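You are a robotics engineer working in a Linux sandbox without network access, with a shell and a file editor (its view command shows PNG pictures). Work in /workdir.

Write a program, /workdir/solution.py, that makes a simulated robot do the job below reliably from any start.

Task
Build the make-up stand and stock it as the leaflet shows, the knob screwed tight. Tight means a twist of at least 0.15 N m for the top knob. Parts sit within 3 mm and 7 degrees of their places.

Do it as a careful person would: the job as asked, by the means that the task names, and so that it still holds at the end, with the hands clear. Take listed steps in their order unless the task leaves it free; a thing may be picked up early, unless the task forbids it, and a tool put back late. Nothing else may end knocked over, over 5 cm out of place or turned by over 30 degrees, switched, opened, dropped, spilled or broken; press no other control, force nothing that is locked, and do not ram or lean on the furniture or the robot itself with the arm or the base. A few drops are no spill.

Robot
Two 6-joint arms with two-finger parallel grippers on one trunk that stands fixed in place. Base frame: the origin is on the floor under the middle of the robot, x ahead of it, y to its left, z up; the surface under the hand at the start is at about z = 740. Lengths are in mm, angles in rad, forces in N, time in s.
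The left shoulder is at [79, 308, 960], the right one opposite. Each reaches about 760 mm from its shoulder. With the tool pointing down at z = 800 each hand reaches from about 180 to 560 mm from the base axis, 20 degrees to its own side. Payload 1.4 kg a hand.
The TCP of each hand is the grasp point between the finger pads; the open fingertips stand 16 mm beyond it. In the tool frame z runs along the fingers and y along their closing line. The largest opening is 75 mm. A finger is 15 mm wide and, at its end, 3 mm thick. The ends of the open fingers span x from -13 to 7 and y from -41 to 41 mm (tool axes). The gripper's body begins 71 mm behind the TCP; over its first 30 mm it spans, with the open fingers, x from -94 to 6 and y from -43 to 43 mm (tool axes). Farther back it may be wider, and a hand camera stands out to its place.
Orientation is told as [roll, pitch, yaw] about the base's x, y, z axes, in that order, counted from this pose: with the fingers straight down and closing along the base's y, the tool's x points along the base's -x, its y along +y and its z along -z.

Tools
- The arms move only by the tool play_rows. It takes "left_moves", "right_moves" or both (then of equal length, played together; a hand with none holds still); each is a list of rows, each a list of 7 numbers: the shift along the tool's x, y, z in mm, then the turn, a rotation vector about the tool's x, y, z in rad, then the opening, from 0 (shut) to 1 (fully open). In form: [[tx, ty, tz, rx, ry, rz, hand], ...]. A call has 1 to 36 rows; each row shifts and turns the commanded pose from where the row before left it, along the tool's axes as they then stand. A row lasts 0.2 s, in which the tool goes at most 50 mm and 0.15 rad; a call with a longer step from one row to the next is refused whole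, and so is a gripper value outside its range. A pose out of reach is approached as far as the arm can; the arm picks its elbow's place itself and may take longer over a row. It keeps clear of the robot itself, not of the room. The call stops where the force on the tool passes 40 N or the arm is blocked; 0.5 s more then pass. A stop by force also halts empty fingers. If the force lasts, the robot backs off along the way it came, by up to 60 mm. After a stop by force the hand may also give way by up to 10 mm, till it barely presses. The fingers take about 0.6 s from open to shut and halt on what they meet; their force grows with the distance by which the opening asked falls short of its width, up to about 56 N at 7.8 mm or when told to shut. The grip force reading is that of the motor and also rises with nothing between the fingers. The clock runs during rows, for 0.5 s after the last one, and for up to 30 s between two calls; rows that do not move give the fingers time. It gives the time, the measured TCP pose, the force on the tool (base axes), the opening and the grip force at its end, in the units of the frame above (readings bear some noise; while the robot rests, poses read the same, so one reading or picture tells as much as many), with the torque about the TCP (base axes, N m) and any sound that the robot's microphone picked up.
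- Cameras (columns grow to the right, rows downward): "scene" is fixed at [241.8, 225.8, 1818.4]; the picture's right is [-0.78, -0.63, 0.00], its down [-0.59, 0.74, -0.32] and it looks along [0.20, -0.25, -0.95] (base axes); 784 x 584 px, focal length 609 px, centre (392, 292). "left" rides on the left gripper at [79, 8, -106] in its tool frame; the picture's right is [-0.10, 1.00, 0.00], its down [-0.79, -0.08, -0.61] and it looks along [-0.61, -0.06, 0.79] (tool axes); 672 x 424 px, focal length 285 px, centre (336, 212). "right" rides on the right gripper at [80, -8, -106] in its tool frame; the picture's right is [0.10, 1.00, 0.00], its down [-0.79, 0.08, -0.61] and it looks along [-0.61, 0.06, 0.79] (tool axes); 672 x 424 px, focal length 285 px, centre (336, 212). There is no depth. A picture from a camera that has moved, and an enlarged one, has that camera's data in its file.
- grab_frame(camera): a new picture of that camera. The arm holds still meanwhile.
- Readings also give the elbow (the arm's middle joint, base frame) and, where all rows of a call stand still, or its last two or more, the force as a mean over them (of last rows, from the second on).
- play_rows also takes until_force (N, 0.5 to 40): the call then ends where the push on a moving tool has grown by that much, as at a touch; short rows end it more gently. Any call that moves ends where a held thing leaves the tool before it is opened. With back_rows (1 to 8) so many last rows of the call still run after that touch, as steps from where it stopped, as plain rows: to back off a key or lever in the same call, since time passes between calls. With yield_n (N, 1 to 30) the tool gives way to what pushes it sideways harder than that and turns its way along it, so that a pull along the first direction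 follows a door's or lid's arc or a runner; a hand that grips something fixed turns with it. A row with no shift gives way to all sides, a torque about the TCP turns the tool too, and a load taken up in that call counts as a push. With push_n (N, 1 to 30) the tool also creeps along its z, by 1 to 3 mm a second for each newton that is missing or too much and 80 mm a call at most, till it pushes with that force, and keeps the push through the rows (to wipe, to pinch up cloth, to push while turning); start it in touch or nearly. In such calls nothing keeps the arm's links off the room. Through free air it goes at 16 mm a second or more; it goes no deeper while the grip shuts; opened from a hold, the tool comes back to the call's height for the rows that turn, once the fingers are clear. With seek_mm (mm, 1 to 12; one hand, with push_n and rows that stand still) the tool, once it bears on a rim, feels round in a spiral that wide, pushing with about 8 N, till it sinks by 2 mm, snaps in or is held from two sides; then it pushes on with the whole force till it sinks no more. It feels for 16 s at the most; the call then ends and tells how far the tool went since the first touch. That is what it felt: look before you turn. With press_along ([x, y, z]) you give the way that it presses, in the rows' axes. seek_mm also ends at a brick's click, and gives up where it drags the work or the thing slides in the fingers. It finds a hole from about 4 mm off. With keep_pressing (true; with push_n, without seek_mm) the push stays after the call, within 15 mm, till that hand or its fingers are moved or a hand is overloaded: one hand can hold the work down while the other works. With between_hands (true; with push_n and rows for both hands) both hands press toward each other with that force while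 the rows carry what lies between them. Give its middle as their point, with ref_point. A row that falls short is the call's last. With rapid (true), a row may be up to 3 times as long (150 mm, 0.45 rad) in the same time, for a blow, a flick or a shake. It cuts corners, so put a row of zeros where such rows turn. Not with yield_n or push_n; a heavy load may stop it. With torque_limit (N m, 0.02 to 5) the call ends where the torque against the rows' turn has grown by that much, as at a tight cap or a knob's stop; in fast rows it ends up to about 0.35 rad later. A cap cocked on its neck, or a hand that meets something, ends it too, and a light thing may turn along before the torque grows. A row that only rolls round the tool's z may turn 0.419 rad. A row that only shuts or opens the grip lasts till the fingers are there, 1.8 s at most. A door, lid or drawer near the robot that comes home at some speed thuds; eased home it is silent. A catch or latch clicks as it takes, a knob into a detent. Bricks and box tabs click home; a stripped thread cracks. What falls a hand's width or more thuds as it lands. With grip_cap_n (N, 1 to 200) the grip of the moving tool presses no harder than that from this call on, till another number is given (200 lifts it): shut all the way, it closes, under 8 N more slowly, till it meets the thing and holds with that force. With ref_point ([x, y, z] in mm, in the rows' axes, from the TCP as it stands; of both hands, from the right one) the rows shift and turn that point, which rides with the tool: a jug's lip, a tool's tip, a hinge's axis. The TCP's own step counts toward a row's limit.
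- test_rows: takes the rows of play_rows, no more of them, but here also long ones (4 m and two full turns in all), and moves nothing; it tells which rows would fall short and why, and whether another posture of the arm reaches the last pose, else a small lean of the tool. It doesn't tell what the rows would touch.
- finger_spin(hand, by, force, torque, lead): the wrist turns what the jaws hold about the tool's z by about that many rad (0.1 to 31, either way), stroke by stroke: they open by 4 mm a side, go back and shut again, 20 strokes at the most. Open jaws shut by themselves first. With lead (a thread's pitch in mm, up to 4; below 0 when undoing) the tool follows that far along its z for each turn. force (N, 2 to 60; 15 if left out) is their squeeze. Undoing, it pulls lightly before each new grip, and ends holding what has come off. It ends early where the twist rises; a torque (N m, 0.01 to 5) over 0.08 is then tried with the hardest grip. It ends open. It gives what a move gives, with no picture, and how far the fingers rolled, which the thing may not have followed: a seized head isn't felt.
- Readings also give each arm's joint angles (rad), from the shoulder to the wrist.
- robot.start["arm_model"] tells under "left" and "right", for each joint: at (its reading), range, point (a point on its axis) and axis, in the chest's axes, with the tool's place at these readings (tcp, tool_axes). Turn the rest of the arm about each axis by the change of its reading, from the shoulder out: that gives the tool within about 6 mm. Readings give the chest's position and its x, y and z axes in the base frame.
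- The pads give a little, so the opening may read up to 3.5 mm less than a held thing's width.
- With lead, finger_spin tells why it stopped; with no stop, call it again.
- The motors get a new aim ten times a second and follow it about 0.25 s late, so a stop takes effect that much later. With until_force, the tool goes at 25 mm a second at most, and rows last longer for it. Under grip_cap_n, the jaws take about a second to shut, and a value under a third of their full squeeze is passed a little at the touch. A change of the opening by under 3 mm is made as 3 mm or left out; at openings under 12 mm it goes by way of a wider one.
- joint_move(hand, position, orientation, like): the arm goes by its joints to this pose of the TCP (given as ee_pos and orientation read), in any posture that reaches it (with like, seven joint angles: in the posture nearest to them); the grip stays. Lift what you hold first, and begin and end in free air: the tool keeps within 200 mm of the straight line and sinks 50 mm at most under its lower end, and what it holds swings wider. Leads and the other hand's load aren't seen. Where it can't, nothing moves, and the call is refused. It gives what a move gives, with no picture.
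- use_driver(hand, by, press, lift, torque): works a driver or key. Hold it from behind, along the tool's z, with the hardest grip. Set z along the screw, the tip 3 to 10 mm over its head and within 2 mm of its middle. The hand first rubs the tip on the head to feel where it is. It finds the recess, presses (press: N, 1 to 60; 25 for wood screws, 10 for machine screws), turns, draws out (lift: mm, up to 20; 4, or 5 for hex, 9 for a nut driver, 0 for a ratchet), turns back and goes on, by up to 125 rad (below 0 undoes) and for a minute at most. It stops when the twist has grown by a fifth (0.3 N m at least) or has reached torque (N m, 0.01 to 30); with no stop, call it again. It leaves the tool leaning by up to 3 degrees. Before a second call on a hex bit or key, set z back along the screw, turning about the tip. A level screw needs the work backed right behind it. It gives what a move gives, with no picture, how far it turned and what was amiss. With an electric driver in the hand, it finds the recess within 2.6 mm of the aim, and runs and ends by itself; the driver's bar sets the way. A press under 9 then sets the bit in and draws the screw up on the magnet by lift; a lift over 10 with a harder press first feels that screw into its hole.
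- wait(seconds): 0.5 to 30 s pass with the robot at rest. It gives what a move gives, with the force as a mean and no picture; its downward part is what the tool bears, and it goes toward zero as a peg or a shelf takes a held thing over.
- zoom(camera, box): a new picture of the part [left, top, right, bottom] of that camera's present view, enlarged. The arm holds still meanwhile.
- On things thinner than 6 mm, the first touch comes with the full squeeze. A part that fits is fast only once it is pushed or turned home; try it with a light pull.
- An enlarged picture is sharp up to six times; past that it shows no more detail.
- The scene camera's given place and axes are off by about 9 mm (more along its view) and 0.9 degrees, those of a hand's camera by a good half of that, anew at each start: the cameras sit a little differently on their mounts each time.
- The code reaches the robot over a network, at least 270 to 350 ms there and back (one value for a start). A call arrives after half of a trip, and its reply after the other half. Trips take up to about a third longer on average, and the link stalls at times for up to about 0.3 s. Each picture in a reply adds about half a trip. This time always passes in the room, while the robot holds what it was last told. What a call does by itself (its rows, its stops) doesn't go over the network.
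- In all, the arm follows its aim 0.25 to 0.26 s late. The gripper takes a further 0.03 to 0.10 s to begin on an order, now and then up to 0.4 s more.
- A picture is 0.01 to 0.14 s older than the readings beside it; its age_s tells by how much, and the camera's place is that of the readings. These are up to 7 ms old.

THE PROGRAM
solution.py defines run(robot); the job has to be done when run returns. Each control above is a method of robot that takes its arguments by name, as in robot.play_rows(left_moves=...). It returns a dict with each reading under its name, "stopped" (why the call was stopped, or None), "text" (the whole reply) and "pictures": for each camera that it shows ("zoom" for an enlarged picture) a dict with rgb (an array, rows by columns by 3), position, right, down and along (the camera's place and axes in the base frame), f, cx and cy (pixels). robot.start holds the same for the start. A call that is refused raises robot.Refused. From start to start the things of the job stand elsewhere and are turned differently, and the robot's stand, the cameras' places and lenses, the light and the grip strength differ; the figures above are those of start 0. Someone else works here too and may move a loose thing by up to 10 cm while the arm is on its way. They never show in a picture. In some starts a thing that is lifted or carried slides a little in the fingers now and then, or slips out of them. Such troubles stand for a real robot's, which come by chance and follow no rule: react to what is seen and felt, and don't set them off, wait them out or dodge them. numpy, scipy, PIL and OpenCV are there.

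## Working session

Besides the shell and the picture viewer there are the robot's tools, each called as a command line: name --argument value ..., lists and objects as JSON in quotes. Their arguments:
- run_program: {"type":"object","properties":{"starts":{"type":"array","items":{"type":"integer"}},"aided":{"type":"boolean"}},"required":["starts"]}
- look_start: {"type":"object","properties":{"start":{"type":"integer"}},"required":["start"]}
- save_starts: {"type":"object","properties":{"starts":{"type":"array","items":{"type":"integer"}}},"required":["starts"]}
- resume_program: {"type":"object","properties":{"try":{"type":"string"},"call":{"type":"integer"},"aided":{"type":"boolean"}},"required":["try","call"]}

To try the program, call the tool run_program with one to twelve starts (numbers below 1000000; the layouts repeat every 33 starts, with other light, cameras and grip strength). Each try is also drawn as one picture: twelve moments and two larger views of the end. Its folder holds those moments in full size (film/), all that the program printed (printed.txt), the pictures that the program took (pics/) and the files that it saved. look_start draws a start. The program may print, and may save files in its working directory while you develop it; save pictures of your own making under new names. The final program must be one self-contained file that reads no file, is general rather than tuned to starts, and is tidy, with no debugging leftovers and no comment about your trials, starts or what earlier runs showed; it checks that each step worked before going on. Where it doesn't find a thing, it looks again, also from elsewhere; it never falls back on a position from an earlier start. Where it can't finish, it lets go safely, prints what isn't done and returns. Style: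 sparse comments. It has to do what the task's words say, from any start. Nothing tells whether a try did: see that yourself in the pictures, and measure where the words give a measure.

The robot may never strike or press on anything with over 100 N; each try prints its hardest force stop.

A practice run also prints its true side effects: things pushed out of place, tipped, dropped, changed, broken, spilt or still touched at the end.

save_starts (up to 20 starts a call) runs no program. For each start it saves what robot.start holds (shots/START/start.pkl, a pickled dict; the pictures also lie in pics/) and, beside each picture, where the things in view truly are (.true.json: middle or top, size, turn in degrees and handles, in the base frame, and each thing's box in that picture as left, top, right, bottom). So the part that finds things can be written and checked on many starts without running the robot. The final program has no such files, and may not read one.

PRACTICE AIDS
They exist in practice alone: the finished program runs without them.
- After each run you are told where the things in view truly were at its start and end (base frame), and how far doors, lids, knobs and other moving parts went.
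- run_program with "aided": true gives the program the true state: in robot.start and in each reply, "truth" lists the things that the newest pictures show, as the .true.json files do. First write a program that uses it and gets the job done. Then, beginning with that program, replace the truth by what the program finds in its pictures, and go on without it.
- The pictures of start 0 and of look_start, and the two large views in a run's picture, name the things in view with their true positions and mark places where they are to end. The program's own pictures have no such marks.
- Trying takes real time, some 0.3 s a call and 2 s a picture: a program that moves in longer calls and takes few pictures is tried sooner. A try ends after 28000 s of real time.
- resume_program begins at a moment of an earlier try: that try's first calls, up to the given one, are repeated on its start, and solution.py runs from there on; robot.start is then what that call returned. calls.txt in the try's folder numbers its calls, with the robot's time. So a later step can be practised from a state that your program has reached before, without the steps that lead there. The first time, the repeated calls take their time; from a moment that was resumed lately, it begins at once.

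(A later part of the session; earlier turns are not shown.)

```bash
cd /workdir; ls; wc -l src/*.py; ls runs | tail -8
```

```text
pics
runs
shots
solution.py
src
src_v1
start0
tmp
    97 src/arm.py
    36 src/dev.py
    13 src/draw.py
   561 src/job.py
   145 src/kin.py
   368 src/plan.py
    78 src/rig.py
   194 src/shapes.py
   401 src/vis.py
   395 src/world.py
    35 src/x1.py
  2323 total
022_start4
022_start6
023_start1
023_start12
024_start14
024_start19
025_start14
026_start14
```

```bash
cd /workdir; cat src/kin.py src/vis.py
```

```text
from collections import namedtuple

import numpy as np
from scipy.spatial.transform import Rotation as Rot

DOWN = np.diag([-1.0, 1.0, -1.0])
UP = np.array([0.0, 0.0, 1.0])
SIDE = {"left": 1.0, "right": -1.0}
DEG = np.pi / 180


def about(axis, a):
    i, j = (axis + 1) % 3, (axis + 2) % 3
    R = np.zeros(np.shape(a) + (3, 3))
    R[..., axis, axis] = 1
    R[..., i, i] = R[..., j, j] = np.cos(a)
    R[..., j, i] = np.sin(a)
    R[..., i, j] = -R[..., j, i]
    return R


def rx(a):
    return about(0, a)


def ry(a):
    return about(1, a)


def rz(a):
    return about(2, a)


def pose(R=None, p=(0, 0, 0)):
    R = np.eye(3) if R is None else R
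    T = np.zeros(np.broadcast_shapes(R.shape[:-2], np.shape(p)[:-1]) + (4, 4))
    T[..., :3, :3], T[..., :3, 3], T[..., 3, 3] = R, p, 1
    return T


def inv(T):
    R = np.swapaxes(T[..., :3, :3], -1, -2)
    return pose(R, -(R @ T[..., :3, 3:])[..., 0])


def apply(T, pts):
    if T.ndim == 2:
        return np.asarray(pts, float) @ T[:3, :3].T + T[:3, 3]
    return np.asarray(pts, float) @ np.swapaxes(T[..., :3, :3], -1, -2) + T[..., None, :3, 3]


def expm(v):
    return Rot.from_rotvec(np.array(v)).as_matrix()


def logm(R):
    return Rot.from_matrix(R).as_rotvec()


def nudge(T, x):
    x = np.asarray(x, float)
    return T @ pose(expm(x[..., 3:]), x[..., :3])


def offset(A, B):
    D = inv(A) @ B
    return np.concatenate([D[..., :3, 3], logm(D[..., :3, :3])], -1)


def adjoint(T):
    """Turns a twist in T's own axes into the same motion in its parent's."""
    R = T[:3, :3]
    return np.block([[R, np.cross(T[:3, 3], R.T).T], [np.zeros((3, 3)), R]])


def raised(T, height):
    return pose(None, np.multiply.outer(height, UP)) @ T


def heading(T):
    return np.arctan2(T[..., 1, 0], T[..., 0, 0])


def tilt(T):
    return np.arccos(np.clip(T[..., 2, 2], -1, 1))


def norm(v):
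    return np.linalg.norm(v, axis=-1)


def wrap(a, period=2 * np.pi):
    return (a + period / 2) % period - period / 2


def tool_axes(yaw, lean):
    """Fingers leaning forward by lean from straight down, closing along a level line."""
    return rz(yaw) @ ry(-np.asarray(lean)) @ DOWN


def read_pose(reply, hand):
    r, p, y = reply[hand + "_orientation"]
    return pose(rz(y) @ ry(p) @ rx(r) @ DOWN, reply[hand + "_ee_pos"])


LOW = np.array([-2.58, -1.535, 0.035, -1.535, 0.035, -2.059])
HIGH = np.array([3.01, 2.059, 3.054, 1.535, 3.106, 2.059])
UPPER, FORE, WRIST, HAND, OFFSET = 264.0, np.hypot(245.0, 60.0), 74.0, 166.25, 44.0
CRANK = np.arctan2(60.0, 245.0)


def shoulder(hand):
    return np.array([60, 300 * SIDE[hand], 960])


def forward(hand, q):
    """Frames of the six joints' links and of the tool."""
    s, q = SIDE[hand], np.moveaxis(np.asarray(q), -1, 0)
    T1 = pose(rz(-s * q[0]), shoulder(hand))
    T2 = T1 @ pose(ry(q[1]), (20, 0, 0))
    T3 = T2 @ pose(ry(q[2] - np.pi / 2), (0, 0, UPPER))
    T4 = T3 @ pose(ry(q[3]), (245, 0, 60))
    T5 = T4 @ pose(rz(s * (q[4] - np.pi / 2)), (WRIST, 0, 0))
    T6 = T5 @ pose(rx(-s * q[5]))
    return [T1, T2, T3, T4, T5, T6, T6 @ pose(ry(np.pi / 2), (HAND, 0, -OFFSET))]


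def solve(hand, T):
    """Joint angles for tool poses (elbow up) and their least distance from a limit; below 0 is out of reach."""
    s = SIDE[hand]
    w = T[..., :3, 3] - HAND * T[..., :3, 2] - OFFSET * T[..., :3, 0] - shoulder(hand)
    turn = np.arctan2(w[..., 1], w[..., 0])
    R = rz(-turn) @ T[..., :3, :3]
    swing = np.arcsin(np.clip(R[..., 1, 2], -1, 1))
    pitch = np.arctan2(-R[..., 2, 2], R[..., 0, 2])
    roll = rz(-swing) @ ry(-pitch) @ R @ ry(-np.pi / 2)
    a = norm(w[..., :2]) - 20 - WRIST * np.cos(pitch)
    b = w[..., 2] + WRIST * np.sin(pitch)
    d = np.hypot(a, b)
    bend = np.arccos(np.clip((d * d - UPPER ** 2 - FORE ** 2) / (2 * UPPER * FORE), -1, 1))
    q1 = np.arctan2(a, b) - np.arctan2(FORE * np.sin(bend), UPPER + FORE * np.cos(bend))
    q2 = bend + CRANK
    q = np.stack([-s * turn, q1, q2, pitch - q1 - q2 + np.pi / 2, np.pi / 2 + s * swing,
                  -s * np.arctan2(roll[..., 2, 1], roll[..., 1, 1])], -1)
    return q, np.minimum(np.minimum(q - LOW, HIGH - q).min(-1) - 0.07, (UPPER + FORE - d) / 100)
from functools import cached_property, lru_cache
from itertools import permutations

import cv2
import numpy as np
from kin import *

CHANNELS = {"light": (1 / 3, 1 / 3, 1 / 3), "green": (-1, 2, -1), "red": (1.2, -1.2, 0), "gold": (0.6, 0.6, -1.2)}
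NAMES = list(CHANNELS)
CUBE = np.array([(x, y, z) for x in (-1, 1) for y in (-1, 1) for z in (-1, 1)], float)
# Ranges of brightness, red over green and green over blue.
TINTS = {"white": ((1.15, 9), (-0.1, 0.1), (-0.1, 0.1)), "pink": ((0.25, 9), (0.09, 0.6), (-0.1, 0.16)),
         "red": ((0, 1.2), (0.5, 9), (-0.2, 0.18)), "navy": ((0, 0.6), (-0.25, 0.15), (-9, -0.05)),
         "gold": ((0.2, 9), (0.04, 0.45), (0.17, 9)), "green": ((0.15, 9), (-9, -0.07), (0.03, 9))}


class View:
    """One picture with its lens; T is the camera's given pose, mask marks what the robot hides."""

    def __init__(self, pic, white=None):
        self.rgb = np.asarray(pic["rgb"])
        self.h, self.w = self.rgb.shape[:2]
        self.f = float(pic["f"])
        self.c = np.array([pic["cx"], pic["cy"]], float) - 0.5
        axes = np.array([pic["right"], pic["down"], pic["along"]], float).T
        self.T = pose(Rot.from_matrix(axes).as_matrix(), pic["position"])
        self.mask = np.zeros((self.h, self.w), np.uint8)
        img = self.rgb.astype(np.float32)
        if white is None:
            px = img[::4, ::4].reshape(-1, 3)
            px = px[px.sum(1) >= np.median(px.sum(1))]
            white = np.median(px / (px.mean(1, keepdims=True) + 1), 0) + 1e-3
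        self.white = white
        self.img = img / np.float32(white)
        small = cv2.resize(self.img.mean(2), None, fx=0.125, fy=0.125, interpolation=cv2.INTER_AREA)
        self.level = cv2.resize(cv2.GaussianBlur(small, (0, 0), 2.5), (self.w, self.h)) + 10
        self.grey = np.median(small) + 1
        self.cache = {}

    def project(self, pts):
        pts = np.asarray(pts, float)
        return pts[..., :2] / np.maximum(pts[..., 2:], 1.0) * self.f + self.c

    def ray(self, uv):
        uv = np.asarray(uv, float)
        return np.concatenate([(uv - self.c) / self.f, np.ones(uv.shape[:-1] + (1,))], -1)

    def shows(self, pts, margin=3, masked=True):
        u, v = self.project(pts).T
        ok = (pts[:, 2] > 15) & (u > margin) & (v > margin) & (u < self.w - 1 - margin) & (v < self.h - 1 - margin)
        if masked:
            ok[ok] = self.mask[v[ok].round().astype(int), u[ok].round().astype(int)] == 0
        return ok

    def cover(self, pts, grow):
        """Masks the hull of these points, widened by grow mm."""
        pts = pts[pts[:, 2] > 10]
        if len(pts) > 2:
            hull = cv2.convexHull(np.clip(self.project(pts), -9000, 9000).astype(np.int32))
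            cv2.fillConvexPoly(self.mask, hull, 1)
            cv2.polylines(self.mask, [hull], True, 1, int(2 * grow * self.f / np.median(pts[:, 2])) + 3)

    def blot(self, pts, radii):
        for (u, v), z, r in zip(np.clip(self.project(pts), -9000, 9000), pts[:, 2], radii):
            if z > r + 5:
                cv2.circle(self.mask, (int(u), int(v)), int(r * self.f / z) + 1, 1, -1)

    def slopes(self, k, blur):
        if (k, blur) not in self.cache:
            img = cv2.GaussianBlur(self.img @ np.float32(CHANNELS[NAMES[k]]), (0, 0), blur)
            self.cache[k, blur] = cv2.merge(
                [cv2.Sobel(img, cv2.CV_32F, *d) * (blur * 2.5 / 8) / self.level for d in ((1, 0), (0, 1))])
        return self.cache[k, blur]


def sample(img, uv):
    uv = uv.astype(np.float32)
    return cv2.remap(img, uv[..., 0], uv[..., 1], cv2.INTER_LINEAR, borderMode=cv2.BORDER_CONSTANT)


def table(n, *cols):
    return np.hstack([np.broadcast_to(np.atleast_2d(c), (n, np.atleast_2d(c).shape[1])) for c in cols]).astype(float)


class Shape:
    """Solids, and edges across which a colour channel falls (sign 1), rises (-1) or just changes (0)."""

    def __init__(self, channel="light", sign=1, period=None, soft=0.0):
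        self.tubes, self.boxes, self.flanks = [], [], []
        self.marks, self.corners = np.zeros((0, 11)), np.zeros((0, 15))
        self.period, self.soft, self.rough, self.patches = period, soft, None, []
        self.ink(channel, sign)

    def ink(self, channel, sign=1):
        self.pen = (NAMES.index(channel), sign)

    def edge(self, pts, along, out, face, fillet):
        """With a second face, the edge counts only where it forms the outline."""
        if face is None:
            self.marks = np.vstack([self.marks, table(len(pts), pts, along, out, self.pen)])
        else:
            self.corners = np.vstack([self.corners, table(len(pts), pts, along, out, self.pen, face, fillet)])

    def circle(self, r, z, out=1, face=None, fillet=0.0, at=(0, 0), n=None):
        n = n or int(np.clip(r * 1.5, 24, 90))
        a = (np.arange(n) + 0.5) * 2 * np.pi / n
        u = np.c_[np.cos(a), np.sin(a), 0 * a]
        self.edge(u * r + (*at, z), np.cross(UP, u), u * out if np.isscalar(out) else out + 1e-3 * u,
                  face and face * UP, fillet)

    def line(self, a, b, out, n=5, face=None, fillet=0.0):
        a, b = np.asarray(a, float), np.asarray(b, float)
        t = np.linspace(0.12, 0.88, n)[:, None]
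        self.edge(a + t * (b - a), (b - a) / norm(b - a), out, face, fillet)

    def square(self, half, z, out=1):
        for k in range(4):
            R = rz(k * np.pi / 2)
            self.line(R @ (half, -half, z), R @ (half, half, z), R[:, 0] * out, 7)

    def tube(self, r, z0, z1, bore=0.0, at=(0, 0)):
        self.tubes.append((*at, z0, z1, r, bore))

    def cup(self, r, z, bore, at=(0, 0)):
        self.tube(r, 0, z, bore, at)
        self.circle(r, z, at=at)
        self.circle(bore, z, -1, at=at)

    def drum(self, r, z0, z1, foot=None, head=None, n=10):
        """A round solid with its flanks, and the outline of each end for which a fillet is given."""
        self.tube(r, z0, z1)
        self.flanks.append((z0 + 0.12 * (z1 - z0), z1 - 0.12 * (z1 - z0), r, self.pen, n))
        for z, face, fillet in ((z0, -1, foot), (z1, 1, head)):
            if fillet is not None:
                self.circle(r, z, face=face, fillet=fillet, n=max(28, int(r * 1.5)))

    def box(self, middle, half, R=None):
        self.boxes.append((pose(R, middle), np.asarray(half, float)))

    def block(self, middle, half, fillet=0.0, gap=5.0, foot=True):
        """A box with its outline."""
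        self.box(middle, half)
        E = np.eye(3)
        for i, j, k in ((0, 1, 2), (1, 2, 0), (2, 0, 1)):
            for a, b in ((1, 1), (1, -1), (-1, 1), (-1, -1)):
                p = middle + a * half[j] * E[j] + b * half[k] * E[k]
                if foot or p[2] >= middle[2]:
                    self.line(p - half[i] * E[i], p + half[i] * E[i], a * E[j], max(3, int(2 * half[i] / gap + 0.3)),
                              b * E[k], fillet)

    def patch(self, tint, r, z0, z1=None):
        """Colour of a round side from z0 to z1, or of a level top at z0."""
        u = rz(np.arange(16) * np.pi / 8)[:, :, 0]
        if z1 is None:
            self.patches.append((tint, np.vstack([u * r, u * r / 2]) + z0 * UP, np.tile(UP, (32, 1))))
        else:
            self.patches.append((tint, np.vstack([u * r + z * UP for z in np.linspace(z0, z1, 4)]), np.tile(u, (4, 1))))

    @cached_property
    def bounds(self):
        """Radius and height of an upright cylinder that holds the solids."""
        rims = [(np.hypot(x, y) + r, z1) for x, y, _, z1, r, _ in self.tubes]
        for T, half in self.boxes:
            rims += [(np.hypot(x, y), z) for x, y, z in apply(T, CUBE * half)]
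        return np.max(rims, 0)

    @cached_property
    def skin(self):
        pts = np.vstack([self.marks[:, :3], self.corners[:, :3]])
        pts = pts[np.linspace(0, len(pts) - 1, 50).astype(int)]
        return np.vstack([pts, pts * (1, 1, 0)])

    def outline(self, eye):
        """Rows of point, direction, outward, channel and sign as seen from eye, and which of them exist."""
        C = self.corners
        a, b, fillet = C[:, 6:9], C[:, 11:14], C[:, 14:]
        n = np.cross(C[:, 3:6], eye - C[:, :3] + fillet * (a + b))
        n *= np.sign((n * (a + b)).sum(1, keepdims=True)) / (norm(n)[:, None] + 1e-9)
        rows = [self.marks, np.c_[C[:, :3] + fillet * (n - a - b), C[:, 3:6], n, C[:, 9:11]]]
        for z0, z1, r, pen, count in self.flanks:
            for side in (-1, 1):
                turn = np.arctan2(eye[1], eye[0]) + side * np.arccos(min(r / (np.hypot(*eye[:2]) + 1e-9), 1.0))
                u = rz(turn)[:, 0]
                rows.append(table(count, u * r + np.linspace(z0, z1, count)[:, None] * UP, UP, u, pen))
        E = np.vstack(rows)
        real = np.ones(len(E), bool)
        real[len(self.marks):][:len(C)] = np.minimum((n * a).sum(1), (n * b).sum(1)) > 0
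        return E, real

    def hides(self, pts, eye, grow=0.0):
        d = eye - pts
        length = norm(d)
        d = d / length[:, None]
        d = np.where(np.abs(d) < 1e-9, 1e-9, d)
        hit = np.zeros(len(pts), bool)
        for T, half in self.boxes:
            p, v = (pts - T[:3, 3]) @ T[:3, :3], d @ T[:3, :3] + 1e-12
            a, b = (-half - grow - p) / v, (half + grow - p) / v
            hit |= np.minimum(np.maximum(a, b).min(1), length) - np.maximum(np.minimum(a, b).max(1), 0) > 0.4
        flat = d[:, 0] ** 2 + d[:, 1] ** 2
        for x, y, z0, z1, r, bore in self.tubes:
            p = pts[:, :2] - (x, y)
            mid = -(p * d[:, :2]).sum(1) / flat
            miss = (p * p).sum(1) - mid ** 2 * flat
            a, b = (z0 - grow - pts[:, 2]) / d[:, 2], (z1 + grow - pts[:, 2]) / d[:, 2]
            lo, hi = np.maximum(np.minimum(a, b), 0), np.minimum(np.maximum(a, b), length)

            def chord(radius):
                w = np.sqrt(np.maximum(radius ** 2 - miss, 0) / flat)
                return np.maximum(np.minimum(hi, mid + w) - np.maximum(lo, mid - w), 0)

            hit |= chord(r + grow - 0.15) - (chord(bore - grow) if bore else 0) > 0.4
        return hit

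    def distance(self, pts):
        """Signed distance from the solids."""
        best = np.full(len(pts), np.inf)
        gaps = [np.abs((pts - T[:3, 3]) @ T[:3, :3]) - half for T, half in self.boxes]
        for x, y, z0, z1, r, bore in self.tubes:
            rho = np.hypot(pts[:, 0] - x, pts[:, 1] - y)
            gaps.append(np.c_[np.maximum(rho - r, bore - rho if bore else -r), np.maximum(z0 - pts[:, 2], pts[:, 2] - z1)])
        for g in gaps:
            best = np.minimum(best, norm(np.maximum(g, 0)) + np.minimum(g.max(1), 0))
        return best


def seen_edges(view, shape, T, screens=()):
    """Edges of a shape at T (camera axes) that nothing hides."""
    eye = inv(T)[:3, 3]
    E, real = shape.outline(eye)
    E = E[real & view.shows(apply(T, E[:, :3]))]
    E = E[~shape.hides(E[:, :3], eye, -shape.soft)]
    for other, U, grow in screens:
        if len(E):
            E = E[~other.hides(apply(inv(U) @ T, E[:, :3]), inv(U)[:3, 3], grow)]
    return E


def colour(view, shape, T, screens=()):
    """How well the picture shows the shape's colours, from 0 to 1."""
    eye, shares = inv(T)[:3, 3], []
    for tint, pts, out in shape.patches:
        P = apply(T, pts)
        ok = view.shows(P) & (((eye - pts) * out).sum(1) > 0.25 * norm(eye - pts)) & ~shape.hides(pts, eye, -1.0)
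        for other, U, grow in screens:
            ok &= ~other.hides(apply(inv(U), P), inv(U)[:3, 3], grow)
        if ok.sum() >= 4:
            r, g, b = sample(view.img, view.project(P[ok])[:, None])[:, 0].T
            mean = (r + g + b) / 3
            values = (mean / view.grey, (r - g) / (mean + 8), (g - b) / (mean + 8))
            shares.append(np.all([(lo < v) & (v < hi) for v, (lo, hi) in zip(values, TINTS[tint])], 0).mean())
    return np.mean(shares) if shares else 0.5 if shape.patches else 1.0


def in_picture(view, E, T):
    P = apply(T, E[:, :3])
    uv = view.project(P)
    along = view.project(P + 0.1 * E[:, 3:6] @ T[:3, :3].T) - uv
    out = view.project(P + 0.1 * E[:, 6:9] @ T[:3, :3].T) - uv
    n = np.c_[-along[:, 1], along[:, 0]] / (norm(along)[:, None] + 1e-9)
    return P, uv, n * np.where((n * out).sum(1) < 0, -1, 1)[:, None]


def strength(view, E, n, uv, blur):
    """How much each edge shows at the pixels uv (edges by trials), from 0 to 1."""
    out = np.zeros(uv.shape[:2], np.float32)
    for k in np.unique(E[:, 9]).astype(int):
        m = E[:, 9] == k
        g = sample(view.slopes(k, blur), uv[m])
        nx, ny, sign = (a.astype(np.float32)[:, None] for a in (n[m, 0], n[m, 1], E[m, 10]))
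        fall = -(g[..., 0] * nx + g[..., 1] * ny)
        fall = np.where(sign == 0, np.abs(fall), np.maximum(fall * sign, 0))
        fall *= (fall ** 2 / (g[..., 0] ** 2 + g[..., 1] ** 2 + 1e-6)) ** 2
        out[m] = fall / (fall + 0.12)
    return out


def match(view, E, T, reach, blur):
    """For each edge the offset of the best nearby step in the picture along its normal, and its weight."""
    P, uv, n = in_picture(view, E, T)
    step = blur * 0.7
    s = np.arange(-np.ceil(reach / step) - 1, np.ceil(reach / step) + 2) * step
    g = strength(view, E, n, uv[:, None] + n[:, None] * s[:, None], blur)
    a, b, c = g[:, :-2], g[:, 1:-1], g[:, 2:]
    peak = np.where((b >= a) & (b > c), b, 0) * np.exp(-(s[1:-1] / reach) ** 2)
    i, k = np.arange(len(E)), peak.argmax(1)
    a, b, c = a[i, k], b[i, k], c[i, k]
    off = s[1:-1][k] + step * np.clip(0.5 * (a - c) / np.minimum(a - 2 * b + c, -1e-9), -0.5, 0.5)
    return P, uv, n, off, np.where(peak[i, k] > 0.05, b, 0)


def pixel_rates(view, pts, T, n):
    """Pixels along n by which points of a shape move for each unit of its twist."""
    P = apply(T, pts)
    J = np.c_[n, -(n * P[:, :2]).sum(1) / P[:, 2]] * (view.f / P[:, 2:]) @ T[:3, :3]
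    return np.c_[J, np.cross(pts, J)]


Fit = namedtuple("Fit", "T quality count info")


def fit(view, shape, T, prior, spread, screens=(), reaches=(5, 3, 2, 2)):
    """Pose of a shape (camera axes) from its edges; spread is the prior's covariance. All edges may lie a bit outward."""
    W = np.zeros((7, 7))
    W[:6, :6], W[6, 6] = np.linalg.inv(spread), (0.25 + 0.1 * view.f / T[2, 3]) ** -2
    swell = 0.0
    for reach in reaches:
        E = seen_edges(view, shape, T, screens)
        if not len(E):
            return Fit(T, 0.0, 0, np.zeros((6, 6)))
        P, uv, n, off, w = match(view, E, T, reach, 1.0 if reach <= 4 else 1.6)
        goal = uv + n * off[:, None]
        for _ in range(3):
            r = ((goal - view.project(apply(T, E[:, :3]))) * n).sum(1) - swell
            J = np.c_[pixel_rates(view, E[:, :3], T, n), np.ones(len(E))]
            k = w / (1 + (r / (0.4 * reach)) ** 2) ** 2 / (0.4 * reach) ** 2
            H = J.T @ (J * k[:, None]) + W
            step = np.linalg.solve(H, J.T @ (k * r) + W @ np.r_[offset(T, prior), -swell])
            T, swell = nudge(T, step[:6]), swell + step[6]
    good = (np.abs(r) < 1.2 + 0.15 * view.f / P[:, 2]) & (w > 0.15)
    return Fit(T, good.mean(), len(good), (H - W)[:6, :6] - np.outer(H[6, :6], H[6, :6]) / H[6, 6])


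def search(view, shape, poses, reach, screens=(), step=2.0, most=200):
    """Slides each pose over the picture by up to reach pixels; gives (score, pose), best first."""
    s = np.arange(-np.ceil(reach / step), np.ceil(reach / step) + 1) * step
    shifts = np.stack(np.meshgrid(s, s), -1).reshape(-1, 2)
    results = []
    for T in poses:
        E = seen_edges(view, shape, T, screens)
        if len(E) < 8:
            continue
        E = E[np.linspace(0, len(E) - 1, min(len(E), most)).astype(int)]
        P, uv, n = in_picture(view, E, T)
        score = strength(view, E, n, uv[:, None] + shifts, max(1.0, 0.6 * step)).sum(0) / (len(E) + 6)
        k = score.argmax()
        centre = P.mean(0)
        moved = T.copy()
        moved[:3, 3] += view.ray(view.project(centre) + shifts[k]) * centre[2] - centre
        results.append((float(score[k]), moved))
    return sorted(results, key=lambda r: -r[0])


def register(view, shape, prior, spread, screens=(), grain=2.0):
    """Fits a shape after trying out the shifts, and the two other motions, that its spread allows."""
    E = seen_edges(view, shape, prior, screens)
    if len(E) < 10:
        return Fit(prior, 0.0, 0, np.zeros((6, 6)))
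    values, axes = np.linalg.eigh(spread)
    L = axes * np.sqrt(np.maximum(values, 0))
    _, _, n = in_picture(view, E, prior)
    du, dv = (pixel_rates(view, E[:, :3], prior, np.tile(e, (len(E), 1))) @ L for e in np.eye(2))
    reach = 3 * max(norm(du.mean(0)), norm(dv.mean(0)))
    _, sizes, ways = np.linalg.svd((n[:, :1] * (du - du.mean(0)) + n[:, 1:] * (dv - dv.mean(0))) / np.sqrt(len(E)), False)
    counts = np.minimum((2.5 * sizes[:2] / (1.5 * grain) + 0.3).astype(int), (8, 2))
    starts = [prior]
    if reach > 4 or counts.any():
        grid = np.stack(np.meshgrid(*(np.arange(-k, k + 1) * 2.5 / (k + 0.5) for k in counts)), -1).reshape(-1, 2)
        found = search(view, shape, nudge(prior, grid @ ways[:2] @ L.T), min(reach, 120), screens, max(grain, reach / 22))
        starts = [T for score, T in found[:3] if score > 0.85 * found[0][0]] or starts
    fits = [fit(view, shape, T, prior, spread, screens, (7, 5, 3, 2, 2) if reach > 20 else (5, 3, 2, 2)) for T in starts]
    return max(fits, key=lambda f: f.quality - 0.004 * surprise(offset(prior, f.T), spread))


def surprise(x, spread):
    return x @ np.linalg.solve(spread, x)


def scan(view, shape, camera, low, high, z, yaws=(0.0,), step=2.0, most=90):
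    """Tries a shape all over a level rectangle; gives (score, pose in the world), best first."""
    V, results = inv(camera), []
    blocks = [(np.asarray(low, float), np.asarray(high, float))]
    while blocks:
        low, high = blocks.pop()
        middle = np.r_[(low + high) / 2, z]
        far = norm(middle - camera[:3, 3])
        k = (high - low).argmax()
        if high[k] - low[k] > max(0.16 * far, 30):
            blocks += [(low, np.where(np.arange(2) == k, middle[:2], high)), (np.where(np.arange(2) == k, middle[:2], low), high)]
            continue
        pitch = max(step * far / view.f, 2.0)
        xs, ys = (np.arange(a + pitch / 2, b + pitch / 2, pitch) for a, b in zip(low, high))
        grid = np.stack(np.meshgrid(xs, ys, [z], indexing="ij"), -1).reshape(-1, 3)
        shifts = ((grid - middle) @ V[:3, :3].T).astype(np.float32)
        for yaw in yaws:
            T = V @ pose(rz(yaw), middle)
            E, real = shape.outline(inv(T)[:3, 3])
            E = E[real & (apply(T, E[:, :3])[:, 2] > 20)]
            E = E[~shape.hides(E[:, :3], inv(T)[:3, 3], -shape.soft)]
            if len(E) < 8 or not view.shows(apply(T, E[:, :3]), -60, False).any():
                continue
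            E = E[np.linspace(0, len(E) - 1, min(len(E), most)).astype(int)]
            P, _, n = in_picture(view, E, T)
            uv = view.project(P[:, None] + shifts)
            clear = sample(1 - view.mask, uv)
            score = (strength(view, E, n, uv, min(round(0.6 * pitch * view.f / far, 0), 3.0)) * clear).sum(0) / (0.7 * clear.sum(0) + 0.3 * len(E))
            score = score.reshape(len(xs), len(ys)).astype(np.float32)
            peaks = np.flatnonzero(score >= cv2.dilate(score, np.ones((7, 7), np.uint8)))
            for i in peaks[np.argsort(-score.flat[peaks])][:4]:
                results.append((float(score.flat[i]), pose(rz(yaw), grid[i])))
    return sorted(results, key=lambda r: -r[0])
```

```bash
cd /workdir; cat src/shapes.py; cat src/rig.py
```

```text
from vis import *

TABLE = 740.0
QUARTER = np.pi / 2


def large_tier(detail=True):
    s = Shape(period=QUARTER if detail else None)
    s.tube(88, 0, 4)
    s.cup(88, 20, 84)
    if not detail:
        return s
    s.rough = large_tier(False)
    s.box((0, 0, 10), (13, 13, 10))
    s.square(12.8, 20.3)
    s.square(6.4, 20.3, -1)
    for k in range(4):
        R = rz(k * QUARTER)
        s.cup(23.1, 9, 20.15, (R @ rz(np.pi / 4) @ (56, 0, 0))[:2])
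        for a, b in ((13, 26.2), (67.7, 84)):
            for side in (-1, 1):
                s.box(R @ ((a + b) / 2, side * 4.7, 9), ((b - a) / 2, 1.8, 9), R)
                s.line(R @ (a, side * 6.6, 20.4), R @ (b, side * 6.6, 20.4), R[:, 1] * side, 4)
                s.line(R @ (a, side * 2.9, 17.9), R @ (b, side * 2.9, 17.9), -R[:, 1] * side, 4)
    return s


def small_tier(detail=True):
    s = Shape(period=QUARTER if detail else None)
    s.tube(73, 0, 4)
    s.circle(73, 4)
    if not detail:
        return s
    s.rough = small_tier(False)
    s.box((0, 0, 13), (14, 14, 13))
    s.square(13.9, 26)
    s.square(6.3, 26, -1)
    for k in range(8):
        r, bore = (14.3, 11.0) if k % 2 else (17.85, 14.5)
        s.cup(r, 17.5, bore, (rz(k * np.pi / 4) @ (53, 0, 0))[:2])
    return s


def base(detail=True):
    s = Shape("light", 0, QUARTER if detail else None, soft=0.6)
    s.drum(65, 0, 12, foot=1, head=1, n=3)
    s.ink("gold")
    s.drum(3.9, 118, 132, head=1, n=6)
    s.patch("gold", 6, 25, 110)
    if detail:
        s.rough = base(False)
        s.block(np.array((0, 0, 65)), (5.8, 5.8, 53), 0.5, 3)
    else:
        s.drum(7, 12, 118, n=40)
    return s


def jar():
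    s = Shape("red", soft=1)
    s.drum(19.3, 0, 24.3, foot=2)
    s.circle(19.6, 24.3, UP)
    s.ink("light")
    s.drum(19.55, 24.3, 38, head=2, n=5)
    s.circle(18.9, 37.6, n=20)
    s.patch("white", 15, 38)
    s.patch("pink", 19.3, 6, 20)
    return s


def varnish():
    s = Shape("red", soft=1)
    s.drum(13.3, 0, 34, foot=2, head=3)
    s.circle(8.3, 35.4, UP)
    s.ink("light", 0)
    s.drum(8.2, 34, 68, head=1, n=7)
    s.patch("white", 5, 68)
    s.patch("red", 13.3, 18, 31)
    s.patch("red", 11.5, 34.5)
    return s


def lipstick():
    s = Shape("light", -1, soft=1)
    s.drum(10.05, 0, 72, foot=1, head=1.5, n=18)
    s.ink("gold")
    s.circle(10.2, 23.1, -UP)
    s.circle(10.2, 28.9, UP)
    s.patch("navy", 10, 36, 66)
    s.patch("navy", 7, 72)
    return s


def knob():
    s = Shape("gold", soft=1)
    s.drum(10.7, 0, 17, foot=0.5, n=6)
    s.drum(14.2, 17, 30, head=2.5, n=6)
    s.patch("gold", 14.2, 19, 27)
    s.patch("gold", 10, 30)
    return s


def panel():
    s = Shape("green", period=np.pi, soft=0.6)
    s.block(38 * UP, (34.55, 2.4, 38), 1)
    return s


RACK_SLOTS = [pose(None, (0, 38 * (k - 1.5), 8)) for k in range(4)]


@lru_cache
def rack(full=()):
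    s = Shape("gold", period=np.pi, soft=0.6)
    s.block(4 * UP, (29.8, 70, 4), 0.5)
    for slot in RACK_SLOTS:
        s.ink("light", 0)
        for side in (-1, 1):
            s.box(slot[:3, 3] + (0, side * 6.1, 3), (30, 2.7, 11))
            for y, out in ((3.4, -1), (8.8, 1)):
                s.line(*apply(slot, [(-30, side * y, 14), (30, side * y, 14)]), (0, side * out, 0), 6)
    s.ink("green")
    for k in full:
        s.block(RACK_SLOTS[k][:3, 3] + 38 * UP, (34.55, 2.4, 38), 1, foot=False)
    return s


def leaflet():
    s = Shape("light", 1, 2 * np.pi)
    R = ry(0.455)
    s.box(R @ (10, 0, 152), (10, 208, 156), R)
    s.line((0, -270, 0), (0, 270, 0), -R[:, 2], 40)
    s.ink("light", 0)
    for side in (-1, 1):
        s.line(R @ (0, side * 204, -30), R @ (0, side * 204, 330), (0, side, 0), 25)
    return s


SHAPES = {"large tier": large_tier(), "small tier": small_tier(), "base": base(), "jar": jar(), "varnish": varnish(),
          "lipstick": lipstick(), "knob": knob(), "panel": panel(), "rack": rack(), "leaflet": leaflet()}

# One finger, along the tool's z: thickness, and x of the back edge. The front edge stays near x = 7.
FINGER_Z = np.array([-66, -50, -40, -30, -22, -15, -8, 0, 7, 13, 16.0])
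FINGER_THICK = np.array([26, 20.56, 16.54, 12.47, 9.21, 6.36, 5.08, 3.75, 2.55, 1.6, 1.5])
FINGER_BACK = np.array([-94, -64, -51, -42.4, -36, -30.4, -24.8, -18.45, -12.3, -7, -4.0])


def finger_outline(gap):
    s = Shape("light", -1)
    for side in (-1, 1):
        front = np.c_[7.2 - 0.012 * FINGER_Z, side * (gap / 2 + FINGER_THICK), FINGER_Z][1:-1]
        back = np.c_[FINGER_BACK, side * (gap / 2 + np.maximum(-FINGER_Z, 0) / 26), FINGER_Z][3:-1]
        for pts, out in ((front, (0, side, 0)), (back, (-1, 0, 0))):
            for a, b in zip(pts, pts[1:]):
                s.line(a, b, out, 4)
        s.line((4.6, side * (gap / 2 + 0.3), 16), (4.6, side * (gap / 2 + 1.3), 16), UP, 6)
    return s


def finger_hulls(gap):
    """Convex pieces of the gripper as its own camera sees it."""
    hulls = [np.array([(x, y, z) for x in (8, -90) for y in (-45, 45) for z in (-58, -100)], float)]
    for side in (-1, 1):
        for part in (slice(0, 6), slice(5, 11)):
            z, t, back = FINGER_Z[part], FINGER_THICK[part], FINGER_BACK[part]
            front = np.where(z > 14, 4.6, 7.5)
            hulls.append(np.vstack([np.c_[x, side * (gap / 2 + y), z] for x, y in ((front, 0 * t), (front, t), (back, 0 * t))]))
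    return hulls


@lru_cache(64)
def gripper_balls(gap):
    """Rows of place and radius that fill the fingers, the gripper's body and its camera."""
    z = np.r_[16, 13, 10, 7, 4:-31:-4, -34:-67:-6]
    thick, back = np.interp(z, FINGER_Z, FINGER_THICK), np.interp(z, FINGER_Z, FINGER_BACK)
    rows = []
    for zk, t, b in zip(z, thick, back):
        for x in np.linspace(b, 7 if zk < 14 else 4.6, 3 if zk > 0 else 5):
            rows += [(x, side * (gap / 2 + y), zk, 0) for side in (-1, 1) for y in ((t,) if t < 3 else (0, t))]
    rows += [(x, y, zk, 14) for x in np.linspace(-82, -6, 5) for y in np.linspace(-40, 40, 5) for zk in (-76, -95)]
    rows += [(x, y, -118, 9) for x in range(10, 75, 12) for y in (-6, 6)]
    rows += [(*p, 5) for p in apply(pose(ry(-0.66), (87, 0, -115)), np.mgrid[-1:2, -1:2, -1:2].reshape(3, -1).T * (8, 16, 8))]
    return np.array(rows, float)


# For each link, rows of place and radius.
LINK_BALLS = {1: [(0, 0, z, 52) for z in np.linspace(-20, UPPER, 7)],
              2: [(x, 0, min(x, 60), 44) for x in np.linspace(0, 245, 8)],
              3: [(20, 0, 20, 40), (74, 0, 55, 40), (74, 0, 0, 40)],
              5: [(30, 0, 0, 38), (60, 0, 0, 42)]}


def link_balls(frames):
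    return (np.concatenate([apply(frames[k], np.array(b)[:, :3]) for k, b in LINK_BALLS.items()], -2),
            np.array([row[3] for b in LINK_BALLS.values() for row in b], float))
"""Development only: logging around the job."""
import pickle,os,time,traceback
import job as J
from job import *
from draw import overlay
np.set_printoptions(precision=1,suppress=True,linewidth=200)
NM={'jar':'night cream jar','varnish':'nail varnish bottle','lipstick':'navy lipstick','panel':'divider panel'}
F=[None];ST={'calls':0,'pics':0,'t':0,'truth':[]}
def log(*a):
    if F[0] is None: F[0]=open('log.txt','w')
    print(*a,file=F[0],flush=True)
class Proxy:
    def __init__(s,robot): s.r=robot;s.start=robot.start;s.Refused=robot.Refused
    def __getstate__(s): return {}
    def __getattr__(s,name):
        if name.startswith('__'): raise AttributeError(name)
        def call(**kw):
            ST['calls']+=1
            try: r=getattr(s.r,name)(**kw)
            except s.Refused as e: log('REFUSED',name,str(e)[:300]);raise
            ST['t']=r.get('time_s',ST['t'])
            if r.get('truth'): ST['truth']=r['truth']
            if name in('grab_frame','zoom'):
                ST['pics']+=1;ST['pic']=list(r['pictures'].values())[0]
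            else:
                h=kw.get('hand') or('left' if 'left_moves' in kw else 'right');o={k:np.round(v,2) for k,v in kw.items() if not k.endswith('moves') and name!='joint_move' and k!='hand'}
                log(f"  c{ST['calls']} t{r['time_s']:.0f} {name[:4]} {h[0]} n{len(kw.get(h+'_moves',()))}",np.array(r[h+'_ee_pos']),'F',np.array(r[h+'_ft_force']),'tz',r[h+'_ft_torque'][2],'gap',r[h+'_finger_gap'],r[h+'_finger_force'],o or '',r['stopped'] or '',*[l for l in r['text'].split('\n') if not l.startswith(('left joints allow','right joints allow','time_s','left_','right_','chest','truth','stopped','stops so far'))])
            return r
        return call
class TWorld(World):
    def view(s,camera,pic):
        v=super().view(camera,pic);v.items=[];v.notes=[];v.n=ST['pics'];v.cam=camera
        os.makedirs('snap',exist_ok=True);keep=s.lenses
        s.lenses={k:type('L',(),{})and None for k in keep}
        pickle.dump((s,camera,{k:x for k,x in pic.items()},v.white,v.grey),open(f'snap/{v.n:03d}.pkl','wb'));s.lenses=keep
        return v
    def trace(s,view,thing,*a):
        if isinstance(thing,str):
            q,tint,score,T=a
            if q>.42 and tint>.3: view.notes.append(f"?{thing[:3]}:{q:.2f}/{tint:.1f}/{score:.2f}")
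            return
        shape,T,S,f,screens=a
        if f.count>=15:
            view.items.append((shape,f.T,screens));d=(view.eye.pose()[:3,:3]@(f.T-T)[:3,3])
            view.notes.append(f"{thing.kind[:3]}{'*' if isinstance(thing.parent,Frame) and not isinstance(thing.parent,Thing) else ''}:{f.quality:.2f}/{f.count}/s{surprise(offset(T,f.T),S):.0f}/d{norm(d):.1f}")
    def flush(s,view):
        if view.notes:
            log(f'  p{view.n}',view.cam,f'f{view.f:.0f}',' '.join(view.notes));view.notes=[]
        im=overlay(view,view.items);im[view.mask>0]=im[view.mask>0]//4*3;os.makedirs('ov',exist_ok=True);cv2.imwrite(f'ov/{view.n:03d}.jpg',im)
    def look(s,view,things=None):
        r=super().look(view,things);s.flush(view);return r
    def discover(s,patches,*a):
        super().discover(patches,*a)
        for v,_,_ in patches: s.flush(v)
J.World=TWorld
def truth_of(thing):
    tr=ST['truth'];tr=tr['things'] if isinstance(tr,dict) else tr
    c=[x for x in tr if x['name']==NM.get(thing.kind,thing.kind)]
    return min(c,key=lambda x:norm(np.array(x['centre'])-thing.middle())) if c else None
class TJob(Job):
    def say(s,*w): log('##',f"c{ST['calls']} t{ST['t']:.0f}",*w)
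    def mark(s):
        os.makedirs('ck',exist_ok=True);pickle.dump((s,dict(ST,pic=None)),open(f"ck/{ST['calls']}.pkl",'wb'));log('CHECKPOINT',ST['calls'],'real %.0f'%(time.time()-T0[0]))
T0=[time.time()]
def start(robot,body,resume=None):
    T0[0]=time.time();p=Proxy(robot)
    if resume:
        j,st=pickle.load(open('/workdir/runs/%s/ck/%d.pkl'%resume,'rb'));ST.update(st);j.world.robot=p
        for a in j.arms.values(): a.robot=p
        for t in j.world.things: t.shape=SHAPES[t.kind];t.missed=getattr(t,'missed',0)
        for k,v in j.seats.items():
            for s in v: s.tipped=k=='panel'
    else: j=TJob(p)
    try: body(j)
    except Exception: log(traceback.format_exc());print(traceback.format_exc()[-200:])
    for h in j.world.hands.values(): log(h.name,np.degrees(h.joints.x[:9]),h.tool.parent.T[:3,3])
    pickle.dump([(t.kind,t.pose()) for t in j.world.things],open('lay.pkl','wb'))
    print('missing',j.world.missing(),'seated',sum(t.seat is not None for t in j.world.things),'real %.0f'%(time.time()-T0[0]),ST['calls'],ST['pics'])
```

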